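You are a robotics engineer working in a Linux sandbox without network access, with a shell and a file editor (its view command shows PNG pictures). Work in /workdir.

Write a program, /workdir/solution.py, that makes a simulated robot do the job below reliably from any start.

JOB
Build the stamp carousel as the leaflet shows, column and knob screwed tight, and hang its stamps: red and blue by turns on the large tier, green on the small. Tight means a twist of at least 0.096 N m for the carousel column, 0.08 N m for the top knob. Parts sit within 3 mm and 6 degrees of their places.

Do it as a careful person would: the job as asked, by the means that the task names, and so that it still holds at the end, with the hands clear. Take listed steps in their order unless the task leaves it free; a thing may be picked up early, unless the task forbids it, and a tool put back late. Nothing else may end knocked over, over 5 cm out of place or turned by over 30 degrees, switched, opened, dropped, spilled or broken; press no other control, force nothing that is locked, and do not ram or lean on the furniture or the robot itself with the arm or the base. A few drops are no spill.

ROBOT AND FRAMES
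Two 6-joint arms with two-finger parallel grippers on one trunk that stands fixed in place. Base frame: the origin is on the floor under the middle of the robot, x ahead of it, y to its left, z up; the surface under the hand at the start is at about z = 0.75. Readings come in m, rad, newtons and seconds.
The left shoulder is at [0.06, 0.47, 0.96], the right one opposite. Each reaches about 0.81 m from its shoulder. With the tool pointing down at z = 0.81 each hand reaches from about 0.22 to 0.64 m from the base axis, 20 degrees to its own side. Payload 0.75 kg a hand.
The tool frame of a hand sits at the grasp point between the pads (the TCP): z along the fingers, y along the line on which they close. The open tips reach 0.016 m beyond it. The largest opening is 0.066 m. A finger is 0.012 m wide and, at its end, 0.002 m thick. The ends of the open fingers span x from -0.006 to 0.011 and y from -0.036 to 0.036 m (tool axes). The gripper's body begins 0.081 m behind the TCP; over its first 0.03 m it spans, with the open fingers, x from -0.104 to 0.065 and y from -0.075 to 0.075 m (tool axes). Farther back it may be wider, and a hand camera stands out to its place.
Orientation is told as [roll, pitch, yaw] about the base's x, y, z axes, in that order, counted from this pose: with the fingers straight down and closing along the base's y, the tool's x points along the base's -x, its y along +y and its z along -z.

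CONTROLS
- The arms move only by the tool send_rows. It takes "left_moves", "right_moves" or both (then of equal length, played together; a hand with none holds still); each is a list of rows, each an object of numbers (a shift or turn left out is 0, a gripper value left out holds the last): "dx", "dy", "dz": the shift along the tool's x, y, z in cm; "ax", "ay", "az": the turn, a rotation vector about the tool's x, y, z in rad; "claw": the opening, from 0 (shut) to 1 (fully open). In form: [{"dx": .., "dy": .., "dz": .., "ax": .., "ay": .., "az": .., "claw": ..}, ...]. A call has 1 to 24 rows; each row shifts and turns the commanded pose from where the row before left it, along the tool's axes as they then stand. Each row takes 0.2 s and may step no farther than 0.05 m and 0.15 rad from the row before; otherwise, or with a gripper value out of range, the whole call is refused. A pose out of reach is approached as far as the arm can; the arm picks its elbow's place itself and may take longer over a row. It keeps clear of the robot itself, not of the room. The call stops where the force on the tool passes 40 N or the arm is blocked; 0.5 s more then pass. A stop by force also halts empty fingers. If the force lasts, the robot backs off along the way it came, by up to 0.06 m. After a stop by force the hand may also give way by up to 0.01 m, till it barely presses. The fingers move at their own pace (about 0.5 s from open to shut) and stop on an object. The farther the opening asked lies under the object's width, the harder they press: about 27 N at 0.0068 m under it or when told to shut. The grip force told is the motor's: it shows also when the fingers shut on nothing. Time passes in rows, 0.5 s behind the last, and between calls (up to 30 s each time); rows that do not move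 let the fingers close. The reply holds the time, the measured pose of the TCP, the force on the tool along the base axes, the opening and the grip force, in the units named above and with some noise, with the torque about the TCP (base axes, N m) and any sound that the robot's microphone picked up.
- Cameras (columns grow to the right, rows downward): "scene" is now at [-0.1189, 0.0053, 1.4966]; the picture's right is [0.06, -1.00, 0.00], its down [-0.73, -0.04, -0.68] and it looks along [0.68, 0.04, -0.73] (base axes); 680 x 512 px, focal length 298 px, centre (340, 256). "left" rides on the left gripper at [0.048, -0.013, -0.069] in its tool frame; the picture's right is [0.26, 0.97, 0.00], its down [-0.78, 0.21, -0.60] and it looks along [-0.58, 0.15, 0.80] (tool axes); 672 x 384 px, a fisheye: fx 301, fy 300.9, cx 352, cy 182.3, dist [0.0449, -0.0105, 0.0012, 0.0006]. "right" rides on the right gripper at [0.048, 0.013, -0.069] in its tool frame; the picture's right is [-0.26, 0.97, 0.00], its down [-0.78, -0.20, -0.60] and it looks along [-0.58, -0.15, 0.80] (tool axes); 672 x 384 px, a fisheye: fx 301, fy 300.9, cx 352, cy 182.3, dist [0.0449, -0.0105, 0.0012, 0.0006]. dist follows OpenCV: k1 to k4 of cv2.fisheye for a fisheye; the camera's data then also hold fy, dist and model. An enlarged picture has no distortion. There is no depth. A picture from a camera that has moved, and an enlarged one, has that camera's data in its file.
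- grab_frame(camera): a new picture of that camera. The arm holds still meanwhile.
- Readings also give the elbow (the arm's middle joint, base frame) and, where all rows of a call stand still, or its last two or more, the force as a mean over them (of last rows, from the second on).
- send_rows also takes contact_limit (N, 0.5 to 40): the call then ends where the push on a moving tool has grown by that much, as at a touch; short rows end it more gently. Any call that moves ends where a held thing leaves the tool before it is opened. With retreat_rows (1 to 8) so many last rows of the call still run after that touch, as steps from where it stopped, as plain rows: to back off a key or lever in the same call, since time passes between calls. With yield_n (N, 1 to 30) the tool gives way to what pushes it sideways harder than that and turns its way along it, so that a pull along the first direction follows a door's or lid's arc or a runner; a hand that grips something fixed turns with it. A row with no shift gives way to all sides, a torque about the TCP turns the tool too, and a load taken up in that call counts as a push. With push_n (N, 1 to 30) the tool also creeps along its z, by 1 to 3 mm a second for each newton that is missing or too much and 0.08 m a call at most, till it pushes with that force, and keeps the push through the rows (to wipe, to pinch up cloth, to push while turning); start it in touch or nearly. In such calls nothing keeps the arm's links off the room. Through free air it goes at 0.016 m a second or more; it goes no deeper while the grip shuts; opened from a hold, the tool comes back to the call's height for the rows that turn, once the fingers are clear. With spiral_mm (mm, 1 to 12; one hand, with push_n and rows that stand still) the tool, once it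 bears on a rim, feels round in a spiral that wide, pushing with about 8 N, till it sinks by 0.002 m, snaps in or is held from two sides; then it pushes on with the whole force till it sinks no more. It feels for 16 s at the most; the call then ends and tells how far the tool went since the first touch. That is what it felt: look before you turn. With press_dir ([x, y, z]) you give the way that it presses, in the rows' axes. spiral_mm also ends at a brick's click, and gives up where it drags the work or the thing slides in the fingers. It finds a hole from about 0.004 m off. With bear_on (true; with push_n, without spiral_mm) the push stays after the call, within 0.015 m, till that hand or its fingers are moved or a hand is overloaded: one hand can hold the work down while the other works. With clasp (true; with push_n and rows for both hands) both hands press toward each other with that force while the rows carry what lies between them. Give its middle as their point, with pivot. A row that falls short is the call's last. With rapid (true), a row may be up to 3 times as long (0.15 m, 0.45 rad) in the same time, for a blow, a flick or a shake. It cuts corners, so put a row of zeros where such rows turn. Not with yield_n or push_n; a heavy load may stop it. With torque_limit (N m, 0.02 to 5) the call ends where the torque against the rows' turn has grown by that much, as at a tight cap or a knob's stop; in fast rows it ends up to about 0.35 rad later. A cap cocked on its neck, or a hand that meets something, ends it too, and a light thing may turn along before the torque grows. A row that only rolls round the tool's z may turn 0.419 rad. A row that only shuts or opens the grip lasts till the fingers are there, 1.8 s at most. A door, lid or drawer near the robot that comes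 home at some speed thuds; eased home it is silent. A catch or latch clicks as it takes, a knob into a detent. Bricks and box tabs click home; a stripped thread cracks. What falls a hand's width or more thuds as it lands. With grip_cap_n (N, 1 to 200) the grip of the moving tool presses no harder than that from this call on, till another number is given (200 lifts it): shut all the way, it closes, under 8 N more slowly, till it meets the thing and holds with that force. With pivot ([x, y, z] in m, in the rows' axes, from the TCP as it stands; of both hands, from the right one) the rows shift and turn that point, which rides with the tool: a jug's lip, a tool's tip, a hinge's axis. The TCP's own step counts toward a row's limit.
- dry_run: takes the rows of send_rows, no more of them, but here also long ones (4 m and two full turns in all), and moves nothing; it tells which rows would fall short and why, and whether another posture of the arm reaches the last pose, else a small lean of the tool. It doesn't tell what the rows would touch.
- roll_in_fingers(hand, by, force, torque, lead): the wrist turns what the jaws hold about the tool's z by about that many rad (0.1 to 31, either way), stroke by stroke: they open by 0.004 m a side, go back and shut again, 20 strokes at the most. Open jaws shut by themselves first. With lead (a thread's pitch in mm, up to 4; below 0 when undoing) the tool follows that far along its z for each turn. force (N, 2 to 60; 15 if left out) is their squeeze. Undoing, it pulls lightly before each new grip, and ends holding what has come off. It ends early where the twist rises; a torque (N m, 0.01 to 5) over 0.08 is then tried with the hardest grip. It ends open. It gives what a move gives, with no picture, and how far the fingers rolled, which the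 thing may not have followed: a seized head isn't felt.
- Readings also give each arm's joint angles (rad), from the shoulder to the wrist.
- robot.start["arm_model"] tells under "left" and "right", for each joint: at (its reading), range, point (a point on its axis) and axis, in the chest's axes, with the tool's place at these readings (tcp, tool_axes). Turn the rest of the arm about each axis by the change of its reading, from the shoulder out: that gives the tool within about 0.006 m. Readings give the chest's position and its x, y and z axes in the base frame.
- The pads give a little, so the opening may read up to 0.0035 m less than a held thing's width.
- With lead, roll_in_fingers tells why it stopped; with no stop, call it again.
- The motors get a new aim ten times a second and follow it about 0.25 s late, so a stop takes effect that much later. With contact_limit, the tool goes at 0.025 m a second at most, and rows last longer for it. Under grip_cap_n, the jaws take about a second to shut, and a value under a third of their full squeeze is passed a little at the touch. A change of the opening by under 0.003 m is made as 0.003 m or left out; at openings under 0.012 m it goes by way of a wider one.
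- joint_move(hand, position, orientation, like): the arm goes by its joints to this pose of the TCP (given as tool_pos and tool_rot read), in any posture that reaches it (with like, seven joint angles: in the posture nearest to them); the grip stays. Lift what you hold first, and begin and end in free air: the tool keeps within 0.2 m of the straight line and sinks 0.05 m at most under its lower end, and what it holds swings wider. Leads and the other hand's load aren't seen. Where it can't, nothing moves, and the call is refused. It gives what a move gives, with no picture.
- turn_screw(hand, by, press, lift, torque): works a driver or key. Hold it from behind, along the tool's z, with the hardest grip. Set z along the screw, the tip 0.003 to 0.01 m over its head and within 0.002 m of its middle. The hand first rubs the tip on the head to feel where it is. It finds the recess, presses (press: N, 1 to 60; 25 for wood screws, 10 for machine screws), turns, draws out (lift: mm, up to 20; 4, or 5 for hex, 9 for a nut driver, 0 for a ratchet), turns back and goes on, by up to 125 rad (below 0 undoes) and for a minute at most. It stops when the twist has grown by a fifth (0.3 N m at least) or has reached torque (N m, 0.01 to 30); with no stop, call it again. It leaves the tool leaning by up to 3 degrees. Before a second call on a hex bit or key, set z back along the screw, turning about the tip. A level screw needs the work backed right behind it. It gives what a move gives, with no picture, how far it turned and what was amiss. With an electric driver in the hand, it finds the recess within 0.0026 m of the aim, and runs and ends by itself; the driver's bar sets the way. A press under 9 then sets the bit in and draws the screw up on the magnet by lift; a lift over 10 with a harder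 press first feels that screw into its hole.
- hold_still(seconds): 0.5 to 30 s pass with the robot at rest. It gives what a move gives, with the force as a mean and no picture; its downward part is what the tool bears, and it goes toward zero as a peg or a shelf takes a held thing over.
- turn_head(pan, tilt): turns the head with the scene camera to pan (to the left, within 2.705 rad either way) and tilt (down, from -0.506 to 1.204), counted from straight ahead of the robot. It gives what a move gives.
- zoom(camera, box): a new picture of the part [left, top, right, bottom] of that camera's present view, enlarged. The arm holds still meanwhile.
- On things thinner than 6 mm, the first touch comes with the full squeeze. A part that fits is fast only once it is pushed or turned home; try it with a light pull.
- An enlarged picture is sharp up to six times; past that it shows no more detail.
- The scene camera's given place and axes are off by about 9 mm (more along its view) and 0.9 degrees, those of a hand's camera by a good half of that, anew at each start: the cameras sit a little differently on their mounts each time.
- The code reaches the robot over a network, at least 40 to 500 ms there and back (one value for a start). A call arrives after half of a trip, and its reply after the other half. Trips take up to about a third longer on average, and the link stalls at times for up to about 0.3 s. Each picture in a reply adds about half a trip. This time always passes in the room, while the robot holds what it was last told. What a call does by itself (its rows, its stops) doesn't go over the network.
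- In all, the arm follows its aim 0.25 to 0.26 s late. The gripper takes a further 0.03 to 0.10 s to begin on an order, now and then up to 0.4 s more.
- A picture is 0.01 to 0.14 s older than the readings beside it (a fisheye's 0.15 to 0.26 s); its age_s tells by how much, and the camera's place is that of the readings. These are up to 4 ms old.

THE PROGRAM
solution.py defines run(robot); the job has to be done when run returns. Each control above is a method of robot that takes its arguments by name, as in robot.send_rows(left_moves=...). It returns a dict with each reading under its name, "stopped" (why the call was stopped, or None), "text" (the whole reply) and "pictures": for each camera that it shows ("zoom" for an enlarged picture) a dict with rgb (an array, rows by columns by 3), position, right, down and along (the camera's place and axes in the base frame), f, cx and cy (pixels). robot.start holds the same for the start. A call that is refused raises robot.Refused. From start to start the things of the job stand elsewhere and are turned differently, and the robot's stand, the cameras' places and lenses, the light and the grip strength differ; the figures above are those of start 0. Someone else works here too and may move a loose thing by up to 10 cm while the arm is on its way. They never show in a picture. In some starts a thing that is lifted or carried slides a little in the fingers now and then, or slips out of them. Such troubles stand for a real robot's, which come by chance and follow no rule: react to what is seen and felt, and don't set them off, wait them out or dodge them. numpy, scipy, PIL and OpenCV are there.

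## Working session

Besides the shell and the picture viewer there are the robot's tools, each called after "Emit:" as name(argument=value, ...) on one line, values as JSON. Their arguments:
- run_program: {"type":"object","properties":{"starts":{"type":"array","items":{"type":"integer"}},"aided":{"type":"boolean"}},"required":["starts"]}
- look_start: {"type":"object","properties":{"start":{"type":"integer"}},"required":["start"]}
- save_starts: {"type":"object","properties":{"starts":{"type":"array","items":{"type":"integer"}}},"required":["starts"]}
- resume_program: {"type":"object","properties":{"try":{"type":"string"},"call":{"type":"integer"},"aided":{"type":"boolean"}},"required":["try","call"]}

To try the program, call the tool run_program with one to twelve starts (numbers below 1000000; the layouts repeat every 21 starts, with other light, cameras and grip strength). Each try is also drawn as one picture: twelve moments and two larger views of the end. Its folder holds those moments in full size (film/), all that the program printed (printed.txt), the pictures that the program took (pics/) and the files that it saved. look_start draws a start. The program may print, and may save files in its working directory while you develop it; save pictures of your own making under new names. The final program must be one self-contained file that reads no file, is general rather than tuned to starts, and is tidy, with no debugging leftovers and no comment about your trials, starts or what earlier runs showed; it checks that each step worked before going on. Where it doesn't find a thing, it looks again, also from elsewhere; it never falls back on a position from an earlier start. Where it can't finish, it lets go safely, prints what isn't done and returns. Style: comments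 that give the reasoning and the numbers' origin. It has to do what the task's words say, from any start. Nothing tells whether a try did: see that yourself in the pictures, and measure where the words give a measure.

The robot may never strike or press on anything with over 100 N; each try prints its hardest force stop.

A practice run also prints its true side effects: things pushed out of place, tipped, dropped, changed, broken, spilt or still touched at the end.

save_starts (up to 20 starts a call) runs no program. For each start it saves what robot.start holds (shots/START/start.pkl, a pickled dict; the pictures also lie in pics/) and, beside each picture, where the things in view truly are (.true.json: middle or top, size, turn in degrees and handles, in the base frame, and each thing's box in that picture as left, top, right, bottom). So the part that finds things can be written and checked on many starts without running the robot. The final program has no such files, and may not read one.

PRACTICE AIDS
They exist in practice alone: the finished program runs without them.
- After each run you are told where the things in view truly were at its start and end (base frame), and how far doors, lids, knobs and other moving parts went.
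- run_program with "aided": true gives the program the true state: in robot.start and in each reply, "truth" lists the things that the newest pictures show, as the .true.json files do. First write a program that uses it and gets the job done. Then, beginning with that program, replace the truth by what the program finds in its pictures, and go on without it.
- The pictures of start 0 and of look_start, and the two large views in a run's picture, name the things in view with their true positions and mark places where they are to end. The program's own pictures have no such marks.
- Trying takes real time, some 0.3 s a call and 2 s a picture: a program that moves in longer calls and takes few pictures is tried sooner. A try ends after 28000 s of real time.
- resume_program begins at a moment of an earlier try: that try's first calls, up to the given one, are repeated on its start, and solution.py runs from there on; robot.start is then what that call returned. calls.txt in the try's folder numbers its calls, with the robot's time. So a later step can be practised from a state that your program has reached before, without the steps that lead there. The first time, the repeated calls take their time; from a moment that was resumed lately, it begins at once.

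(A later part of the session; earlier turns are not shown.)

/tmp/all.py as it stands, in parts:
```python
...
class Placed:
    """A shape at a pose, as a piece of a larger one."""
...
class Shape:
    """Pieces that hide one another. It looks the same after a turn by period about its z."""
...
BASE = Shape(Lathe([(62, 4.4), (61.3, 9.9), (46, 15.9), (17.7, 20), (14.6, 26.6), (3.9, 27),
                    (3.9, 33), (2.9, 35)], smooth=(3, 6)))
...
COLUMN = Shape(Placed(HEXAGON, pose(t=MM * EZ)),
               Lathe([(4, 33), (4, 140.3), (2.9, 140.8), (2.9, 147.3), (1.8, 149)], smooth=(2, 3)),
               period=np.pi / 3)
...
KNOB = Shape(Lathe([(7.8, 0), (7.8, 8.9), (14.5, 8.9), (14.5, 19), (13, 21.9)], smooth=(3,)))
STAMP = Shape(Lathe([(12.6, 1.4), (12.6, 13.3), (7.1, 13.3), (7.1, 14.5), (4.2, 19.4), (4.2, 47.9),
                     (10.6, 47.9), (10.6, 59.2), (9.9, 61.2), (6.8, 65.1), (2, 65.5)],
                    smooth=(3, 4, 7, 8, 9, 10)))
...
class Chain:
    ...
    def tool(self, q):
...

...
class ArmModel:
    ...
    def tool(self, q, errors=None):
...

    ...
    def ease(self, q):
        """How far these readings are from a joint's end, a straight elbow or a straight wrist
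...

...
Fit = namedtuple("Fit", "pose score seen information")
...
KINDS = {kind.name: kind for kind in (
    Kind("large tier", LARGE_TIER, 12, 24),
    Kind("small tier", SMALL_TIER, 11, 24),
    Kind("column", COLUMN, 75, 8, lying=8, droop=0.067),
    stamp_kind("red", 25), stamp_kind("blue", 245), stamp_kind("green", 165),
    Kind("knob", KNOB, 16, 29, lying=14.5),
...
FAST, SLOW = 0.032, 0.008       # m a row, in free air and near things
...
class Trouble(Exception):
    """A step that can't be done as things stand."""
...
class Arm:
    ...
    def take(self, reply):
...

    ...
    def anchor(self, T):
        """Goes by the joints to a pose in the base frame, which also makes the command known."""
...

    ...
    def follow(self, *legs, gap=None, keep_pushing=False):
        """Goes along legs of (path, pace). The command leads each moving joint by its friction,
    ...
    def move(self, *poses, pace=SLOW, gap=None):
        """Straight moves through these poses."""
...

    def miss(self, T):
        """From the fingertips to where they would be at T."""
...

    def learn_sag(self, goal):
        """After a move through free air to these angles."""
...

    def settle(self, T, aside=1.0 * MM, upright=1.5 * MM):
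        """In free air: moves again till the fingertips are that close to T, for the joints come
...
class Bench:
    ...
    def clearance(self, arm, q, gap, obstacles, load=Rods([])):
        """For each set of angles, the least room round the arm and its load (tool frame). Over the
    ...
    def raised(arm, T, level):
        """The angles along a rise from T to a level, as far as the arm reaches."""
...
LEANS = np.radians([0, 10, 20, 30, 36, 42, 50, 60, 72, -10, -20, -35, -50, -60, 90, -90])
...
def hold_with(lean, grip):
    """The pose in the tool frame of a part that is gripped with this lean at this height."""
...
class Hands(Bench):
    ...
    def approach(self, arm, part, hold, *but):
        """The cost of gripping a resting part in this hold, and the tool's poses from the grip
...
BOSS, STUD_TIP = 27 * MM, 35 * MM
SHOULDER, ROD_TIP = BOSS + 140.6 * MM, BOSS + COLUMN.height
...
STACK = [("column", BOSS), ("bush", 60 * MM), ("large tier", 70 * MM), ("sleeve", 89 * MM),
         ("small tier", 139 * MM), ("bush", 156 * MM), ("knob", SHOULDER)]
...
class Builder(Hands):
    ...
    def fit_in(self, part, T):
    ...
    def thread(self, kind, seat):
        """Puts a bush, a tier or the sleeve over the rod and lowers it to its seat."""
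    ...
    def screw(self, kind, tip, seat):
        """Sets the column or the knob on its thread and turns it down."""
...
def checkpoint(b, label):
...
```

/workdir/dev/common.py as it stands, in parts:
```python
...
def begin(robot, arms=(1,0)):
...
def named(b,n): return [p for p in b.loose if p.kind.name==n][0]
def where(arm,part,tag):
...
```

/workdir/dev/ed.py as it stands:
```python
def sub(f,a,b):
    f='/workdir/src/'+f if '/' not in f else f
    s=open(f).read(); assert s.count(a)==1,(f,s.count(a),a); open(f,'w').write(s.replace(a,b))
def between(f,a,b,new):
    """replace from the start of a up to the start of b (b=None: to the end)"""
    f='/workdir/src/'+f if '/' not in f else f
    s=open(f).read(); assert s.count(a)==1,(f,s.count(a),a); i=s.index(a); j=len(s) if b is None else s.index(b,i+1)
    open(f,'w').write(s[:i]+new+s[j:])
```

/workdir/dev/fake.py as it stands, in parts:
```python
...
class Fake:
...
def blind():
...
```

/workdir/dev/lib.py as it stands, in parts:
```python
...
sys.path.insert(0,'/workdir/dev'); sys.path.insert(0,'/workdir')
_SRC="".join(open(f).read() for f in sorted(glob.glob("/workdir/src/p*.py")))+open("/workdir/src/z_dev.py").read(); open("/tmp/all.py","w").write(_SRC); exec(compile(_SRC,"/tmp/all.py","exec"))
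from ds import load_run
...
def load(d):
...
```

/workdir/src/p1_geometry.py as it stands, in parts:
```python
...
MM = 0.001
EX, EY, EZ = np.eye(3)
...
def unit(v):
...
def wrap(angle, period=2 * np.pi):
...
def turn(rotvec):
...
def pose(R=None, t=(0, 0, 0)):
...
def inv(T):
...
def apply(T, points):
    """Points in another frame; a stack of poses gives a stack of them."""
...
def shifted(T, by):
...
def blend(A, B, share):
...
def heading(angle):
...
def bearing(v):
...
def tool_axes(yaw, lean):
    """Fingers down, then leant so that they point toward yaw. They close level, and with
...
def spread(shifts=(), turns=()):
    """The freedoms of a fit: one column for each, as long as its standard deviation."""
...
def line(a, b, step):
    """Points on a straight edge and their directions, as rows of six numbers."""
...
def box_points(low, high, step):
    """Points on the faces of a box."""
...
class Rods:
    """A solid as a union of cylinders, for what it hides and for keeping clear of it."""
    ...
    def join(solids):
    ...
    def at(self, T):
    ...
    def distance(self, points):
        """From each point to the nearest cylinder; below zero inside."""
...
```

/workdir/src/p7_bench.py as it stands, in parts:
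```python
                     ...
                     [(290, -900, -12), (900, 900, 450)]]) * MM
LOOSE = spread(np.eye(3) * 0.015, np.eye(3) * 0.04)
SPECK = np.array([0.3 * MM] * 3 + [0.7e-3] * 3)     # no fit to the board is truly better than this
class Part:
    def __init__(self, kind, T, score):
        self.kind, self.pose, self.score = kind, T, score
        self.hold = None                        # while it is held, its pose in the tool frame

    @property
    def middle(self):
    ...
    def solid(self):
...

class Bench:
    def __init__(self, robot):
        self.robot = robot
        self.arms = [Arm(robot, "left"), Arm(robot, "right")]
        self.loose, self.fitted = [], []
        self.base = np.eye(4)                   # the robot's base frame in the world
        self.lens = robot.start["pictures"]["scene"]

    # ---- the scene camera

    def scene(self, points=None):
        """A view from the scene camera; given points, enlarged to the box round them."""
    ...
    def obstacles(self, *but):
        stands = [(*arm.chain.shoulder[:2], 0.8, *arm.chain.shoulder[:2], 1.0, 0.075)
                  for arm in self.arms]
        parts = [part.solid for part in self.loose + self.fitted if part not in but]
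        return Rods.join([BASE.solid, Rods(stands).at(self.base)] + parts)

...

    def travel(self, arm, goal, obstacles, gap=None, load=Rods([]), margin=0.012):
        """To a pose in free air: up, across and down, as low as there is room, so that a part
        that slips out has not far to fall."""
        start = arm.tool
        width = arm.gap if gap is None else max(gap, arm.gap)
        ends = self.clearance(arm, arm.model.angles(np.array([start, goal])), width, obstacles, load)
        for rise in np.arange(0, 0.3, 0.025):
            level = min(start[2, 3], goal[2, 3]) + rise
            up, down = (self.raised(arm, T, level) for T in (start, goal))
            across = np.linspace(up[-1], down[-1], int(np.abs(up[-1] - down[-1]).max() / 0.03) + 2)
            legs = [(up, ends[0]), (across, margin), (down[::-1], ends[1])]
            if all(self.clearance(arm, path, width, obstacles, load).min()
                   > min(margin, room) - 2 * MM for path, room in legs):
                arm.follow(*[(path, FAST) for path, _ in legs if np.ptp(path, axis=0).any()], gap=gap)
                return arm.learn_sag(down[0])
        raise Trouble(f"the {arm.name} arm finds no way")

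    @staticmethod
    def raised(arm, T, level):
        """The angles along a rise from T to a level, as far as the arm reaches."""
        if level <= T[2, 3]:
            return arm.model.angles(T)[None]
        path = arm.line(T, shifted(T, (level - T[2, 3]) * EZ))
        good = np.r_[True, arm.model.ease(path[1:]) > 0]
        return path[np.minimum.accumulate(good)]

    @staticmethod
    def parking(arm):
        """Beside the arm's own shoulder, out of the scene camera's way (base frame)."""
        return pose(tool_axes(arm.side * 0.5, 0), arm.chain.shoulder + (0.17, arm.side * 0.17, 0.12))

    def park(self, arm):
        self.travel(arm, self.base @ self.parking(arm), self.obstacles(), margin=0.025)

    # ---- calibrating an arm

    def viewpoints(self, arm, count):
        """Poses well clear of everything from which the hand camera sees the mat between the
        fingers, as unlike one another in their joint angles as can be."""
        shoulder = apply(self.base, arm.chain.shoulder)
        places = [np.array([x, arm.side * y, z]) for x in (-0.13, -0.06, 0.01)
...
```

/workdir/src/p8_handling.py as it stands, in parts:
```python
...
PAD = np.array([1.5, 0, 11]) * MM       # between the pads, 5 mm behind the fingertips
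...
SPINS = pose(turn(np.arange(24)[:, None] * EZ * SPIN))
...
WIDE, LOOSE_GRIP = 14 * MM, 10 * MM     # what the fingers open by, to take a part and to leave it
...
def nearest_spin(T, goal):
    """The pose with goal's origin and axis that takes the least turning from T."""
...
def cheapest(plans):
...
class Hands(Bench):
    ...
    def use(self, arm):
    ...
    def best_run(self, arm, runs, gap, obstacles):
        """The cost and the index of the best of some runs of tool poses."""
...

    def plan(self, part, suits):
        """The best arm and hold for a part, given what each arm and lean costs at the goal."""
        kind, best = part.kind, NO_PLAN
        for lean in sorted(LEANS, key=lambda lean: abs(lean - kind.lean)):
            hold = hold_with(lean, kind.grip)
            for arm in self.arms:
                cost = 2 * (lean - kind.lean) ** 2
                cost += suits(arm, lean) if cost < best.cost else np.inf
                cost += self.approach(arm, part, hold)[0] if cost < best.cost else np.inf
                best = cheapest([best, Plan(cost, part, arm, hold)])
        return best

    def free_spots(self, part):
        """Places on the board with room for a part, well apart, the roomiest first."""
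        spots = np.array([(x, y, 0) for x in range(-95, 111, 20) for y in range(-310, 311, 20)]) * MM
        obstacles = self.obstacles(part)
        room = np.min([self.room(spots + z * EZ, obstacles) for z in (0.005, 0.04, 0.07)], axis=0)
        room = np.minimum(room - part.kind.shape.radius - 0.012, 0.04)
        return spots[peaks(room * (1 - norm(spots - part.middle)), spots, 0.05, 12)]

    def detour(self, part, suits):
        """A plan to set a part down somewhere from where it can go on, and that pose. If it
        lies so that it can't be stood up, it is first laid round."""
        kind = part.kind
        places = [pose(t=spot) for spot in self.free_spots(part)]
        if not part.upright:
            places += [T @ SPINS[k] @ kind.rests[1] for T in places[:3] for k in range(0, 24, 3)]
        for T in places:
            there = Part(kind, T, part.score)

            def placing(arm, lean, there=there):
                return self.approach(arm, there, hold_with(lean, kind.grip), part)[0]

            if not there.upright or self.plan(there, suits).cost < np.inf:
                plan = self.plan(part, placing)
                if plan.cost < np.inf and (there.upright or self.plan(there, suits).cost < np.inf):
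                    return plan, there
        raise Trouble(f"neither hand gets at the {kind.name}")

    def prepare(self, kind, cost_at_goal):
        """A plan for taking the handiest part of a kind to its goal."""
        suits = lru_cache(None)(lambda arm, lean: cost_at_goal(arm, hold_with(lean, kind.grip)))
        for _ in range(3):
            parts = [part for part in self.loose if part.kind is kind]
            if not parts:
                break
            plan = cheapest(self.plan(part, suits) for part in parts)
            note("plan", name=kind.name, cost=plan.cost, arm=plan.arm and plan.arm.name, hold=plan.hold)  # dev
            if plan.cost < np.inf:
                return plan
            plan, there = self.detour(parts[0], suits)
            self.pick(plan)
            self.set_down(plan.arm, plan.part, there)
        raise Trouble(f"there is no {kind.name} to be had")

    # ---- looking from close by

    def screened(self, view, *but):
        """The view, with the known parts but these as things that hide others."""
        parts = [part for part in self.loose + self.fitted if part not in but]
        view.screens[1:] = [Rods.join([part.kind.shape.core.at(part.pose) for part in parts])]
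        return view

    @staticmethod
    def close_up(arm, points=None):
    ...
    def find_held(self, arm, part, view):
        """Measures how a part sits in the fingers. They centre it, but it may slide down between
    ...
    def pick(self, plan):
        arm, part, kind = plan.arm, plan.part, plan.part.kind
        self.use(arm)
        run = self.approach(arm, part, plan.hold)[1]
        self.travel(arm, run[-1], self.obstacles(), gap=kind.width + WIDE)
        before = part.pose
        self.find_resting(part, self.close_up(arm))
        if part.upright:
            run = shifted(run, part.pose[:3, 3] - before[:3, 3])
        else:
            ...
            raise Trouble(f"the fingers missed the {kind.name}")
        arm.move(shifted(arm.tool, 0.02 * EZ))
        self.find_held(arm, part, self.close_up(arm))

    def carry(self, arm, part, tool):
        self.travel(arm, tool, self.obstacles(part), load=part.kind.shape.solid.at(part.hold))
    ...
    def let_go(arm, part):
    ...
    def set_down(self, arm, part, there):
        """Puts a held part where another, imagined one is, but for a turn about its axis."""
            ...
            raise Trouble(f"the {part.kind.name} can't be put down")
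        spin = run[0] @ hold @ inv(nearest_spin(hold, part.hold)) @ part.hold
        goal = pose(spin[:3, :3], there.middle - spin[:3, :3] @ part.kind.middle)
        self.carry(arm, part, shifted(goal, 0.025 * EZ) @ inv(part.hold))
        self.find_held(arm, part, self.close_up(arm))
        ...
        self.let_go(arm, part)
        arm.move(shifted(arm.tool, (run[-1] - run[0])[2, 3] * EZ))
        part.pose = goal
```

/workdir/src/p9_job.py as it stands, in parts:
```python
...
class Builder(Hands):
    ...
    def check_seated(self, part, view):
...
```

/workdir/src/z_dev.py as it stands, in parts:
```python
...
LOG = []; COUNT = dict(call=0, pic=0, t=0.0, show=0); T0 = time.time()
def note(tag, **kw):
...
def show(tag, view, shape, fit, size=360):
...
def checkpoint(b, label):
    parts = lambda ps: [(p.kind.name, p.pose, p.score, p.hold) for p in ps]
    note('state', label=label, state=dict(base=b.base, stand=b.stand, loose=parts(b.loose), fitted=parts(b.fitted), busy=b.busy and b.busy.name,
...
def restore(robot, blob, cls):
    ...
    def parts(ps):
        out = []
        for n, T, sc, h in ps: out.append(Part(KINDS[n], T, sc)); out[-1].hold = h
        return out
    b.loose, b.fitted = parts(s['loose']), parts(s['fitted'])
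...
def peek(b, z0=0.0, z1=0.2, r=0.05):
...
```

```bash
cd /workdir && cat > /tmp/e.py <<'E'
exec(open('/workdir/dev/ed.py').read())
sub('p8_handling.py','''        spin = run[0] @ hold @ inv(nearest_spin(hold, part.hold)) @ part.hold
        goal = pose(spin[:3, :3], there.middle - spin[:3, :3] @ part.kind.middle)
''','''        axes = nearest_spin(run[0] @ part.hold, run[0] @ hold)[:3, :3]
        goal = pose(axes, there.middle - axes @ part.kind.middle)
''')
sub('p7_bench.py','''        self.hold = None                        # while it is held, its pose in the tool frame
''','''        self.hold = None                        # while it is held, its pose in the tool frame
        self.stamps = {}                        # on a tier, what hangs in which fork
''')
sub('z_dev.py',"parts = lambda ps: [(p.kind.name, p.pose, p.score, p.hold) for p in ps]","parts = lambda ps: [(p.kind.name, p.pose, p.score, p.hold, {k: b.fitted.index(s) for k, s in p.stamps.items()}) for p in ps]")
sub('z_dev.py',"        for n, T, sc, h in ps: out.append(Part(KINDS[n], T, sc)); out[-1].hold = h\n","        for n, T, sc, h, *_ in ps: out.append(Part(KINDS[n], T, sc)); out[-1].hold = h\n        for p, x in zip(out, ps): p.stamps = {k: out[i] for k, i in (x[4] if len(x) > 4 else {}).items()}\n")
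E
python3 /tmp/e.py
cat > src/p9b_stamps.py <<'E'


# --------------------------------------------------------------------------------------
# The stamps. One hangs by its head in a fork; the tiers spin, which brings each fork to hand.
# --------------------------------------------------------------------------------------
FORK_RADIUS = {"large tier": 70 * MM, "small tier": 44 * MM}
HANG = (3 - 47.9) * MM      # a hung stamp's foot over its tier's: the plate, less foot and neck
# The way into a fork, outward and upward from the seat: from 18 mm before its tips, over the
# lips on them, to the slot's end, and down to 2 mm over the plate.
WAY_IN = np.array([(35, 0, 9), (-0.5, 0, 9), (-0.5, 0, 2)]) * MM


def fork_at(tier, angle):
    """The pose of a stamp in a fork at this angle on the tier; its x points outward."""
    return tier.pose @ pose(turn(angle * EZ)) @ pose(t=(FORK_RADIUS[tier.kind.name], 0, HANG))


class Job(Builder):
    def tier(self, name):
        return next(part for part in self.fitted if part.kind.name == name)

    @staticmethod
    def move_tier(tier, T):
        tier.pose = T
        for k, stamp in tier.stamps.items():
            stamp.pose = fork_at(tier, k * tier.kind.shape.period)

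    def sight_tier(self, tier, view, doubt):
        """Refits how a tier is turned, to within that many rad, and tells its pose as seen."""
        inward = inv(tier.pose)
        laden = Shape(tier.kind.shape, *[Placed(STAMP, inward @ stamp.pose)
                                         for stamp in tier.stamps.values()])
        fit = locate(laden, tier.pose, self.screened(view, tier, *tier.stamps.values()),
                     spread([1.5 * MM * EX, 1.5 * MM * EY, 1 * MM * EZ], [doubt / 2.5 * EZ]),
                     tier.pose[:3, 3])
        show(tier.kind.name, view, laden, fit)  # dev
        note("resting", name=tier.kind.name, was=tier.pose, now=fit.pose, score=fit.score, seen=fit.seen)  # dev
        if fit.score < 0.4:
            raise Trouble(f"the {tier.kind.name} isn't to be seen")
        self.move_tier(tier, pose(fit.pose[:3, :3], tier.pose[:3, 3]))
        return fit.pose

    def sight_tiers(self):
        view = self.scene(apply(self.stand, box_points((-0.095, -0.095, 0.02), (0.095, 0.095, 0.14), 1)))
        view.screens = [Rods([])]
        for name in FORK_RADIUS:
            tier = self.tier(name)
            self.sight_tier(tier, view, tier.kind.shape.period / 2)

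    def pushes(self, arm, tier, angle):
        """Runs of tool poses that turn a tier by an angle: the shut fingers dip between two forks,
        outside the stamps' heads, and push one of them along."""
        period = tier.kind.shape.period
        radius = FORK_RADIUS[tier.kind.name] + 10 * MM
        touch = 17 * MM / radius                # half a fork and half the fingers
        facing = bearing(self.stand[:3, 3] - apply(self.base, arm.chain.shoulder))
        runs = []
        for fork in bearing(tier.pose[:3, 0]) + np.arange(0, 2 * np.pi - 0.1, period):
            first = fork - np.sign(angle) * min(period / 2, touch + 0.2)
            last = fork - np.sign(angle) * touch + angle
            back = last - np.sign(angle) * 0.08
            angles = np.r_[first, np.linspace(first, last, 7), back, back]
            heights = np.r_[0.03, [-0.003] * 8, 0.03]
            for lean in (0.35, 0.6, 0.8):
                for follows in (1, 0.5):
                    yaws = facing + follows * np.unwrap(wrap(angles + np.pi - facing))
                    runs.append([pose(tool_axes(yaw, lean), tier.pose[:3, 3] + radius * heading(a) + z * EZ)
                                 @ pose(t=-PAD) for a, z, yaw in zip(angles, heights, yaws)])
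        return np.array(runs)

    def turn_tier(self, tier, angle):
        """Turns a tier by this angle, or by as much of it as one push does."""
        obstacles = self.obstacles(tier, *tier.stamps.values())
        for share in (1, 0.7, 0.45, 0.25):
            by = share * np.clip(angle, -2.4, 2.4)
            for arm in sorted(self.arms, key=lambda arm: arm is not self.busy):
                runs = self.pushes(arm, tier, by)
                cost, k = self.best_run(arm, runs, 0, obstacles)
                if cost < 2:
                    self.use(arm)
                    run = runs[k]
                    self.travel(arm, run[0], self.obstacles(), gap=0)
                    arc = arm.model.angles(np.array([blend(a, b, s) for a, b in zip(run[1:7], run[2:8])
                                                     for s in (0, 0.5)] + [run[7]]))
                    arm.follow((arm.line(arm.tool, run[1]), SLOW), (arc, SLOW / 2),
                               (arm.line(run[7], run[8]), SLOW), (arm.line(run[8], run[9]), SLOW))
                    self.move_tier(tier, tier.pose @ pose(turn(by * EZ)))
                    note("say", text=f"pushed {tier.kind.name} by {by:.2f} of {angle:.2f} with {arm.name} cost {cost:.2f}")  # dev
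                    return self.sight_tiers()
        raise Trouble(f"neither hand can turn the {tier.kind.name}")

    def entry(self, arm, hold, tier, angle):
        """The cost of hanging a stamp in a fork at this angle, and the tool's poses on the way."""
        fork = fork_at(tier, angle)
        runs = shifted(fork, WAY_IN @ fork[:3, :3].T) @ SPINS[:, None] @ inv(hold)
        stamps = [part for part in self.loose if part.kind.shape is STAMP]
        cost, k = self.best_run(arm, runs, 21.2 * MM + LOOSE_GRIP,
                                self.obstacles(tier, *tier.stamps.values(), *stamps))
        return cost, runs[k]

    def hang(self, kind, tier, forks):
        """Hangs a stamp in one of these forks."""
        period = tier.kind.shape.period

        def facing(arm):
            return bearing(apply(inv(tier.pose) @ self.base, arm.chain.shoulder))

        plan = self.prepare(kind, lambda arm, hold: self.entry(arm, hold, tier, facing(arm))[0])
        arm, stamp = plan.arm, plan.part
        for _ in range(6):
            fork = min(forks, key=lambda k: abs(wrap(k * period - facing(arm))))
            aside = wrap(facing(arm) - fork * period)
            cost, run = self.entry(arm, plan.hold, tier, fork * period)
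            note("say", text=f"fork {fork} aside {aside:.2f} cost {cost:.2f}")  # dev
            if abs(aside) < 1.1 and cost < self.entry(arm, plan.hold, tier, facing(arm))[0] + 0.6:
                break
            self.turn_tier(tier, aside)
        else:
            raise Trouble(f"the {tier.kind.name} doesn't turn")
        self.pick(plan)
        self.carry(arm, stamp, run[0])
        view = self.close_up(arm)
        self.find_held(arm, stamp, view)
        seen = self.sight_tier(tier, view, 0.2)
        seat = seen @ inv(tier.pose) @ fork_at(tier, fork * period)
        way = [nearest_spin(stamp.pose, T) @ inv(stamp.hold)
               for T in shifted(seat, WAY_IN @ seat[:3, :3].T)]
        arm.move(way[0])
        arm.settle(way[0])
        arm.move(way[1], pace=SLOW / 2)
        arm.settle(way[1])
        arm.move(way[2])
        where(arm, stamp, f"in fork, miss {(arm.miss(way[2]) * 1e3).round(1)}")  # dev
        self.let_go(arm, stamp)
        arm.move(arm.tool @ pose(t=-0.035 * EZ))
        self.fit_in(stamp, fork_at(tier, fork * period))
        tier.stamps[fork] = stamp
        view = self.close_up(arm)
        seen = self.sight_tier(tier, view, 0.2)
        fit = locate(STAMP, seen @ inv(tier.pose) @ stamp.pose, self.screened(view, stamp),
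                     spread([2 * MM * EX, 2 * MM * EY, 1 * MM * EZ], [0.04 * EX, 0.04 * EY]),
                     apply(stamp.pose, 0.048 * EZ))
        show("hung", view, STAMP, fit)  # dev
        note("resting", name=kind.name, was=seen @ inv(tier.pose) @ stamp.pose, now=fit.pose, score=fit.score, seen=fit.seen)  # dev

    def next_stamp(self):
        """The leaflet's steps 9 to 11: the kind to hang next, its tier and the forks it may take."""
        large, small = self.tier("large tier"), self.tier("small tier")
        if len(large.stamps) == 8:
            return KINDS["green stamp"], small, [k for k in range(4) if k not in small.stamps]
        kind = KINDS["red stamp" if len(large.stamps) < 4 else "blue stamp"]
        return kind, large, [k for k in range(8) if all(
            k != j and ((k - j) % 2 == 0) == (stamp.kind is kind) for j, stamp in large.stamps.items())]

    def green_offset(self):
        """The least turn of the small tier that brings the greens in line with the reds."""
        red = next(part for part in self.fitted if part.kind.name == "red stamp")
        return wrap(bearing(red.pose[:3, 0]) - bearing(self.tier("small tier").pose[:3, 0]), np.pi / 2)

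    def step(self):
        """Does the leaflet's next step, and tells whether there was one."""
        done = len(self.fitted)
        if done < len(STACK):
            kind, seat = KINDS[STACK[done][0]], STACK[done][1]
            if kind.shape in (COLUMN, KNOB):
                self.screw(kind, STUD_TIP if kind.shape is COLUMN else ROD_TIP, seat)
            else:
                self.thread(kind, seat)
            peek(self, 0.02, 0.19, 0.07)  # dev
        elif done < len(STACK) + 12:
            if done == len(STACK):
                self.sight_tiers()
            self.hang(*self.next_stamp())
        elif abs(self.green_offset()) > 0.05:
            self.turn_tier(self.tier("small tier"), self.green_offset())
        else:
            return False
        return True
E
sed -i 's/Builder/Job/g' dev/common.py
cat > dev/plan_all.py <<'E'
"""whole job on the stand-in for stored layouts"""
exec(open('/workdir/dev/lib.py').read()); exec(open('/workdir/dev/fake.py').read()); exec(open('/workdir/dev/common.py').read())
blind(); 
Builder.sight_stand=Builder.check_seated=Job.sight_tiers=lambda *a,**k:None
Job.sight_tier=lambda s,t,v,d:t.pose
locate=lambda shape,T,*a,**k:Fit(T,1,1,None)
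def layout(n):
    d=pickle.load(open(f'dev/lay{n}.pkl','rb')); F=Fake(pickle.load(open(f'shots/{n}/start.pkl','rb'))); b=Job(F); b.base=d['base']
    for a in b.arms: a.model.base=b.base; a.sag*=0; a.anchor(b.parking(a))
    for k,T,s in d['parts']:
        if k=='column': T=pose(t=(.111,.313,0))
        if k=='sleeve' and n in(12,14): T=pose(t=(.135,.38,-.012))
        if k=='sleeve' and n==3: T=shifted(T,[0,.002,0])
        b.loose.append(Part(KINDS[k],T,s))
    def width(name):
        a=[a for a in b.arms if a.name==name][0]; p=apply(a.chain.tool(a.q),PAD); p=apply(b.base,p)
        return min([(q.solid.distance(p),q.kind.width) for q in b.loose+b.fitted if q.solid.distance(p)<.003],default=(0,0))[1]
    F.width=width; return F,b
if __name__=='__main__':
  for n in map(int,sys.argv[1:]):
    F,b=layout(n); out=[]; t0=time.time()
    try:
        while True:
            LOG.clear(); t=F.t
            if not b.step(): break
            s=''
            for l in LOG:
                if l['tag']=='plan': s+=f" {l['name'][:3]}:"+(f"{l['arm'][0]}{np.degrees(np.arctan2(-l['hold'][0,2],-l['hold'][2,2])):.0f}({l['cost']:.1f})" if l['arm'] else 'NONE')
                if l['tag']=='say' and l['text'].startswith('pushed'): s+=' push'+l['text'].split('with ')[1][0]
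            out.append(s+f' {F.t-t:.0f}s')
    except Trouble as e: out.append(f' TROUBLE {e} '+traceback.format_exc().split('in step')[1].split('in ')[1].split('\n')[0])
    print(n,f'{F.t:.0f}s {F.calls} calls cpu {time.time()-t0:.0f}:',','.join(out),flush=True)
E
(python3 dev/plan_all.py 0 2 > /tmp/l1.txt 2>&1 &  python3 dev/plan_all.py 5 19 > /tmp/l2.txt 2>&1; wait); tail -n 12 /tmp/l1.txt /tmp/l2.txt
```

```text
==> /tmp/l1.txt <==
0 693s 271 calls cpu 19:  col:l-0(1.7) 196s, bus:l20(2.3) 36s, lar:l30(1.9) 36s, sle:l10(1.1) 43s, sma:l-0(0.9) 34s, bus:l10(1.4) 35s, kno:l20(3.7) 288s, TROUBLE the right arm finds no way hang
2 388s 156 calls cpu 42:  col:l-0(1.6) 183s, bus:l20(2.4) 42s, lar:l30(1.9) 46s, sle:l-0(1.1) 43s, sma:l-0(0.9) 34s, bus:l-90(6.4) 37s, TROUBLE neither hand gets at the knob screw

==> /tmp/l2.txt <==
5 203s 69 calls cpu 1:  TROUBLE the left arm doesn't reach screw
19 329s 131 calls cpu 11:  col:l-0(1.7) 196s, bus:l20(2.3) 36s, lar:l30(1.9) 41s, sle:l-0(1.1) 43s, TROUBLE the left arm finds no way thread
```

```bash
cd /workdir && cat > /tmp/t.py <<'E'
__name__='x'; exec(open('/workdir/dev/plan_all.py').read())
orig=Bench.travel
def travel(self,arm,goal,obstacles,gap=None,load=Rods([]),margin=0.012):
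    try: return orig(self,arm,goal,obstacles,gap,load,margin)
    except Trouble:
        start=arm.tool; width=arm.gap if gap is None else max(gap,arm.gap)
        print('start',start[:3,3]*1e3,arm.q,'goal',goal[:3,3]*1e3,arm.model.angles(goal),'ends',1e3*self.clearance(arm, arm.model.angles(np.array([start, goal])), width, obstacles, load))
        for rise in np.arange(0,.3,.05):
            level=min(start[2,3],goal[2,3])+rise; up,down=(self.raised(arm,T,level) for T in (start,goal))
            across=np.linspace(up[-1],down[-1],30)
            print(f'{level:.3f}',[f'{1e3*self.clearance(arm,p,width,obstacles,load).min():.1f}' for p in(up,across,down)],arm.model.tool(up[-1])[2,3],arm.model.tool(down[-1])[2,3])
        raise
Bench.travel=travel
for n in (0,19,5):
    F,b=layout(n)
    try:
        while b.step(): pass
    except Trouble as e: print(n,traceback.format_exc()[-600:] if n==5 else e)
F,b=layout(2); k=named(b,'knob')
for a in b.arms: print(a.name,[f'{np.degrees(l):.0f}:{b.approach(a,k,hold_with(l,k.kind.grip))[0]:.1f}' for l in LEANS])
k=[p for p in b.loose if not p.upright][0]; print(k.kind.name,k.middle)
for a in b.arms: print(a.name,[f'{np.degrees(l):.0f}:{b.approach(a,k,hold_with(l,k.kind.grip))[0]:.1f}' for l in LEANS])
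E
python3 /tmp/t.py
```

```text
start [  20.48 -246.95   85.78] [ 0.92  0.82  1.26 -0.58  0.8   1.26] goal [-54.6  -94.57  99.88] [ 1.03  0.93  1.01  0.02  0.67 -0.04] ends [29.21 11.77]
0.086 ['29.2', '-3.5', '11.8'] 0.08577627944162813 0.09987627944162847
0.136 ['29.2', '-0.8', '6.4'] 0.13577627944162807 0.13577627944162807
0.186 ['29.2', '32.4', '6.4'] 0.1857762794416281 0.1857762794416281
0.236 ['29.2', '42.4', '6.4'] 0.23577627944162816 0.23577627944162804
0.286 ['29.2', '84.4', '6.4'] 0.28577627944162776 0.285776279441628
0.336 ['29.2', '119.2', '6.4'] 0.335776279441628 0.32004961277496136
0 the right arm finds no way
start [ 80.91 134.14  42.  ] [-0.66  0.83  1.35 -0.01  0.97  0.34] goal [  0.75  -1.3  220.  ] [-0.97  0.79  0.79 -0.01  1.56  0.09] ends [16.49 18.7 ]
0.042 ['16.5', '-6.4', '18.7'] 0.04199999999999693 0.21999999999999986
0.092 ['9.3', '-6.1', '18.7'] 0.09199999999999686 0.21999999999999986
0.142 ['9.3', '-2.3', '18.7'] 0.14199999999999668 0.21999999999999986
0.192 ['9.3', '8.2', '18.7'] 0.19199999999999684 0.21999999999999986
0.242 ['9.3', '36.7', '18.7'] 0.24199999999999688 0.24199999999999688
0.292 ['9.3', '61.7', '18.7'] 0.29199999999999693 0.2919999999999967
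19 the left arm finds no way
5 le "/tmp/t.py", line 17, in <module>
    while b.step(): pass
          ~~~~~~^^
  File "/tmp/all.py", line 1858, in step
    self.screw(kind, STUD_TIP if kind.shape is COLUMN else ROD_TIP, seat)
    ~~~~~~~~~~^^^^^^^^^^^^^^^^^^^^^^^^^^^^^^^^^^^^^^^^^^^^^^^^^^^^^^^^^^^
  File "/tmp/all.py", line 1692, in screw
    arm.move(shifted(arm.tool, (kind.shape.height - kind.grip + 0.02) * EZ))
    ~~~~~~~~^^^^^^^^^^^^^^^^^^^^^^^^^^^^^^^^^^^^^^^^^^^^^^^^^^^^^^^^^^^^^^^^
  File "/tmp/all.py", line 962, in move
    raise Trouble(f"the {self.name} arm doesn't reach")
x.Trouble: the left arm doesn't reach

left ['0:inf', '10:inf', '20:1.8', '30:0.7', '36:0.9', '42:1.1', '50:inf', '60:inf', '72:inf', '-10:1.0', '-20:0.8', '-35:0.9', '-50:inf', '-60:inf', '90:inf', '-90:inf']
right ['0:inf', '10:inf', '20:inf', '30:inf', '36:inf', '42:inf', '50:inf', '60:inf', '72:inf', '-10:inf', '-20:inf', '-35:inf', '-50:inf', '-60:inf', '90:inf', '-90:inf']
bush [-0.14  0.08 -0.  ]
left ['0:inf', '10:inf', '20:inf', '30:inf', '36:inf', '42:inf', '50:inf', '60:inf', '72:0.7', '-10:inf', '-20:inf', '-35:inf', '-50:inf', '-60:2.8', '90:0.9', '-90:0.7']
right ['0:inf', '10:inf', '20:inf', '30:inf', '36:inf', '42:inf', '50:inf', '60:inf', '72:inf', '-10:inf', '-20:inf', '-35:inf', '-50:inf', '-60:inf', '90:inf', '-90:inf']
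```

```bash
cd /workdir && cat > /tmp/e.py <<'E'
exec(open('/workdir/dev/ed.py').read())
between('p7_bench.py','    def travel(self','    @staticmethod\n    def raised','''    def travel(self, arm, goal, obstacles, gap=None, load=Rods([]), margin=0.012):
        """To a pose in free air: up, across and down, as low as there is room, so that a part
        that slips out has not far to fall. The way across may bow to either side."""
        start = arm.tool
        width = arm.gap if gap is None else max(gap, arm.gap)

        def room(path):
            return self.clearance(arm, path, width, obstacles, load).min()

        ends = [room(arm.model.angles(T)[None]) for T in (start, goal)]
        aside = unit(np.cross(goal[:3, 3] - start[:3, 3], EZ))
        for wanted in (margin, margin / 3):
            least = np.minimum(ends, wanted) - 2 * MM
            for level in min(start[2, 3], goal[2, 3]) + np.arange(0, 0.3, 0.02):
                up, down = (self.raised(arm, T, level) for T in (start, goal))
                if room(up) < least[0] or room(down) < least[1]:
                    break
                middle = (up[-1] + down[-1]) / 2
                share = np.linspace(0, 1, int(np.abs(up[-1] - down[-1]).max() / 0.025) + 6)[:, None]
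                for bow in (0, 0.05, -0.05, 0.11, -0.11):
                    bulge = arm.model.angles(shifted(arm.model.tool(middle), bow * aside)) - middle
                    across = up[-1] + share * (down[-1] - up[-1]) + 4 * share * (1 - share) * bulge
                    if arm.model.ease(across).min() > min(0, arm.model.ease(up[-1])) - 0.01 and (
                            room(across) > min(wanted - 2 * MM, room(across[[0, -1]]) - MM)):
                        arm.follow(*[(path, FAST) for path in (up, across, down[::-1])
                                     if np.ptp(path, axis=0).any()], gap=gap)
                        return arm.learn_sag(down[0])
        raise Trouble(f"the {arm.name} arm finds no way")

    def withdraw(self, arm):
        """Draws the open hand straight away from what it has held, till it has room."""
        start, obstacles = arm.tool, self.obstacles()
        x, _, z = start[:3, :3].T
        best = -np.inf, None
        for way in (EZ, -z, unit(EZ - z), unit(x * [1, 1, 0]), unit(-x * [1, 1, 0])):
            path = arm.line(start, shifted(start, 0.14 * way))
            path = path[np.minimum.accumulate(np.r_[True, arm.model.ease(path[1:]) > 0])]
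            rooms = self.clearance(arm, path, arm.gap, obstacles)
            last = np.minimum(rooms, 0.014).argmax()
            worth = min(rooms[last], 0.014) + 5 * (rooms[:last + 1].min() - rooms[0]) - 1e-4 * last
            best = max(best, (worth, path[:last + 1]), key=lambda found: found[0])
        if len(best[1]) > 1:
            arm.follow((best[1], 2 * SLOW))

''')
sub('p7_bench.py','''class Bench:
''','''class Spot(Part):
    """A part as imagined somewhere, at a time when the carousel is finished."""


class Bench:
''')
sub('p7_bench.py','''        return Rods.join([BASE.solid, Rods(stands).at(self.base)] + parts)''','''        if any(isinstance(part, Spot) for part in but):
            parts.append(CAROUSEL)
        return Rods.join([BASE.solid, Rods(stands).at(self.base)] + parts)''')
sub('p7_bench.py','''LOOSE = spread''','''# The room that the finished carousel takes as it spins.
CAROUSEL = Rods(np.array([(0, 0, 0, 0, 0, 91, 88), (0, 0, 91, 0, 0, 160, 62),
                          (0, 0, 160, 0, 0, 190, 15)]) * MM)
LOOSE = spread''')
sub('p8_handling.py',"obstacles = self.obstacles(part)\n        room = np.min","obstacles = Rods.join([self.obstacles(part), CAROUSEL])\n        room = np.min")
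sub('p8_handling.py',"there = Part(kind, T, part.score)","there = Spot(kind, T, part.score)")
between('p8_handling.py','    def prepare(self','    # ---- looking','''    def relocate(self, part, suits):
        plan, there = self.detour(part, suits)
        self.pick(plan)
        self.set_down(plan.arm, part, there)

    def prepare(self, kind, cost_at_goal):
        """A plan for taking the handiest part of a kind to its goal."""
        suits = lru_cache(None)(lambda arm, lean: cost_at_goal(arm, hold_with(lean, kind.grip)))
        for _ in range(3):
            parts = [part for part in self.loose if part.kind is kind]
            if not parts:
                break
            plan = cheapest(self.plan(part, suits) for part in parts)
            note("plan", name=kind.name, cost=plan.cost, arm=plan.arm and plan.arm.name, hold=plan.hold)  # dev
            if plan.cost < np.inf:
                return plan
            self.relocate(parts[0], suits)
        raise Trouble(f"there is no {kind.name} to be had")

    def make_room(self, part):
        """Moves a part that the carousel would later put out of easy reach."""
        def anyhow(arm, lean):
            return 0 if 0.3 < lean < 0.8 else np.inf

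        later = self.plan(Spot(part.kind, part.pose, part.score), anyhow, part)
        if part.upright and later.cost > 2.5:
            note("say", text=f"pushed aside {part.kind.name} with x")  # dev
            self.relocate(part, anyhow)

''')
sub('p8_handling.py','def plan(self, part, suits):','def plan(self, part, suits, *but):')
sub('p8_handling.py','self.approach(arm, part, hold)[0] if cost','self.approach(arm, part, hold, *but)[0] if cost')
sub('p8_handling.py','''        arm.move(shifted(arm.tool, (run[-1] - run[0])[2, 3] * EZ))
        part.pose = goal
''','''        part.pose = goal
        self.withdraw(arm)
''')
sub('p9_job.py','''        arm.move(shifted(arm.tool, (kind.shape.height - kind.grip + 0.02) * EZ))
''','''        self.withdraw(arm)
''')
sub('p9_job.py','''        arm.move(shifted(arm.tool, 0.02 * EZ))
        self.check_seated(part, self.close_up(arm))
        arm.move(top, pace=2 * SLOW)
''','''        self.withdraw(arm)
        self.check_seated(part, self.close_up(arm))
''')
sub('p9b_stamps.py','''            kind, seat = KINDS[STACK[done][0]], STACK[done][1]
''','''            kind, seat = KINDS[STACK[done][0]], STACK[done][1]
            if kind.name == "large tier":
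                for part in self.loose:
                    if part.kind.shape.radius < 0.02:
                        self.make_room(part)
''')
sub('dev/plan_all.py',"Job.sight_tier=","Job.sight_tier=")
E
python3 /tmp/e.py
(python3 dev/plan_all.py 0 2 3 7 9 > /tmp/l1.txt 2>&1 &  python3 dev/plan_all.py 5 19 12 14 16 > /tmp/l2.txt 2>&1; wait); tail -n 12 /tmp/l1.txt /tmp/l2.txt
```

```text
==> /tmp/l1.txt <==
0 1446s 494 calls cpu 80:  col:l-0(1.7) 192s, bus:l20(2.3) 32s, pushx lar:l30(1.9) 53s, sle:l10(1.1) 37s, sma:l-0(0.9) 31s, bus:l10(1.4) 33s, kno:l-10(1.8) 291s, red:r30(1.2) 34s, red:r30(1.2) pushl 79s, red:r30(1.2) pushl 80s, red:r30(1.3) pushl 81s, blu:r30(1.2) pushr 37s, blu:r30(1.2) pushl 80s, blu:r30(1.2) pushl 80s, blu:r30(1.3) pushl 80s, gre:l30(1.1) 37s, gre:r36(1.2) 32s, gre:r36(1.2) pushl 67s, gre:r50(1.5) pushl 70s, pushr 16s
2 1411s 478 calls cpu 115:  col:l-0(1.6) 179s, bus:l20(2.4) 39s, pushx lar:l30(1.9) 72s, sle:l-0(1.1) 37s, sma:l-0(0.9) 31s, bus:l-90(6.4) 34s, kno:l-10(1.7) 291s, red:l20(1.3) 25s, red:l20(1.3) pushl 60s, red:l30(1.3) pushl 66s, red:r36(1.4) pushl pushl 109s, blu:l30(1.3) 38s, blu:l20(1.3) 23s, blu:l30(1.4) pushl 75s, blu:r36(1.4) pushl pushl 108s, gre:l20(1.1) 36s, gre:l20(1.1) pushl 40s, gre:l20(1.2) pushl 46s, gre:r42(1.5) pushl pushl 83s, pushr 15s
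3 1287s 460 calls cpu 86:  col:l-0(1.6) 192s, bus:l20(2.4) 39s, pushx lar:l30(2.0) 58s, sle:l50(3.2) 39s, sma:l-0(0.9) 33s, bus:l-0(1.2) 31s, kno:l20(3.2) 289s, red:r30(1.3) 36s, red:r30(1.3) pushr 45s, red:r30(1.3) pushr 46s, red:r30(1.4) pushr 47s, blu:r30(1.2) 25s, blu:r30(1.3) 24s, blu:r30(1.3) pushl 94s, blu:r30(1.3) pushr 50s, gre:r30(1.1) 23s, gre:r30(1.1) pushl 66s, gre:r30(1.2) pushl 65s, gre:r30(1.2) pushl 68s, pushr 15s
7 1208s 440 calls cpu 106:  col:l-0(1.7) 179s, bus:l20(2.4) 32s, pushx lar:l30(2.0) 66s, sle:l-0(1.1) 35s, sma:l-0(0.9) 31s, bus:l-0(1.2) 31s, kno:l10(2.7) 289s, red:r20(1.2) 34s, red:r20(1.2) pushr 43s, red:r20(1.2) pushr 48s, red:r20(1.3) pushr 49s, blu:r20(1.2) 25s, blu:r20(1.2) 22s, blu:r20(1.2) pushl 93s, blu:r20(1.4) pushr 53s, gre:r20(1.1) 24s, gre:r20(1.1) pushr 42s, gre:r30(1.2) pushr 46s, gre:r30(1.2) pushr 47s, pushr 16s
9 228s 88 calls cpu 24:  col:l-0(1.8) 192s, bus:l20(2.3) 32s, TROUBLE neither hand gets at the knob make_room

==> /tmp/l2.txt <==
5 1289s 463 calls cpu 96:  col:l20(2.6) 200s, bus:l20(2.2) 37s, pushx lar:l30(1.8) 79s, sle:l20(1.5) 33s, sma:l20(1.3) 31s, bus:l20(1.6) 33s, kno:r20(3.0) 338s, red:r30(1.3) 23s, red:r30(1.4) pushr 57s, red:r30(1.4) pushr 46s, red:r30(1.5) pushr 51s, blu:r30(1.3) 24s, blu:r30(1.4) 25s, blu:r30(1.4) pushr 62s, blu:r30(1.4) pushr 70s, gre:r20(1.1) 24s, gre:r20(1.1) pushr 44s, gre:r20(1.1) pushr 47s, gre:r20(1.2) pushr 46s, pushr 15s
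19 1255s 445 calls cpu 89:  col:l-0(1.7) 192s, bus:l20(2.3) 35s, lar:l30(1.9) 38s, sle:l-0(1.1) 37s, sma:l-0(0.9) 31s, bus:l-10(1.7) 37s, kno:r20(3.2) 328s, red:r20(1.2) 28s, red:r20(1.3) pushr 61s, red:r20(1.3) pushr 60s, red:r20(1.4) pushr 60s, blu:r20(1.2) 27s, blu:r20(1.3) 23s, blu:r20(1.3) pushr 58s, blu:r20(1.4) pushr 65s, gre:r20(1.1) 24s, gre:l20(1.1) 36s, gre:r20(1.2) pushl 50s, gre:r20(1.3) pushr 48s, pushr 15s
12 1140s 425 calls cpu 96:  col:l-0(1.7) 191s, bus:l20(2.2) 33s, lar:l30(2.0) 33s, sle:l-0(1.0) 35s, sma:l-0(0.9) 31s, bus:l-10(1.7) 38s, kno:l20(3.7) 288s, red:r20(1.2) 36s, red:r20(1.2) pushr 44s, red:r20(1.2) pushr 45s, red:r20(1.3) pushr 46s, blu:r20(1.2) 23s, blu:r20(1.2) 22s, blu:r20(1.2) pushr 48s, blu:r50(1.5) pushr 55s, gre:r20(1.1) 24s, gre:r20(1.1) pushr 43s, gre:r20(1.1) pushr 45s, gre:r30(1.2) pushr 46s, pushr 10s
14 1426s 483 calls cpu 99:  col:l-0(1.7) 179s, bus:l20(2.3) 34s, pushx lar:l30(1.9) 59s, sle:l-0(1.1) 37s, sma:l-0(0.9) 31s, bus:l-10(1.5) 38s, kno:l-10(1.7) 288s, red:r36(1.3) 35s, red:r36(1.3) pushl 81s, red:r36(1.3) pushl 82s, red:r36(1.4) pushl 83s, blu:r36(1.3) pushr 37s, blu:r36(1.3) pushl 81s, blu:r36(1.3) pushl 82s, blu:r36(1.3) pushl 81s, gre:l20(1.2) 37s, gre:l20(1.2) pushl 45s, gre:l20(1.4) pushl 44s, gre:r42(1.4) pushl 60s, pushr 10s
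16 1312s 460 calls cpu 97:  col:l-0(1.6) 179s, bus:l20(2.4) 32s, pushx lar:l30(1.9) 54s, sle:l-0(1.0) 35s, sma:l-0(0.9) 31s, bus:l-90(8.0) 38s, kno:l-10(1.8) 292s, red:r30(1.2) 34s, red:r30(1.3) pushr 45s, red:l20(1.3) pushr 55s, red:r30(1.3) pushl 90s, blu:r30(1.2) 23s, blu:r30(1.2) pushr 41s, blu:r30(1.2) pushl 81s, blu:r30(1.3) pushl 82s, gre:l20(1.1) 37s, gre:l20(1.1) pushl 45s, gre:r30(1.1) pushl 53s, gre:r30(1.2) pushr 48s, pushr 15s
```

```bash
cd /workdir && cat > dev/x9.py <<'E'
def run(robot):
    b=begin(robot)
    while len(b.fitted)<STOP and b.step(): checkpoint(b,f'step{len(b.fitted)}')
E
echo "STOP=7" > dev/stop.py; python3 build.py dev/common.py dev/stop.py dev/x9.py
```

```text
(no output)
```

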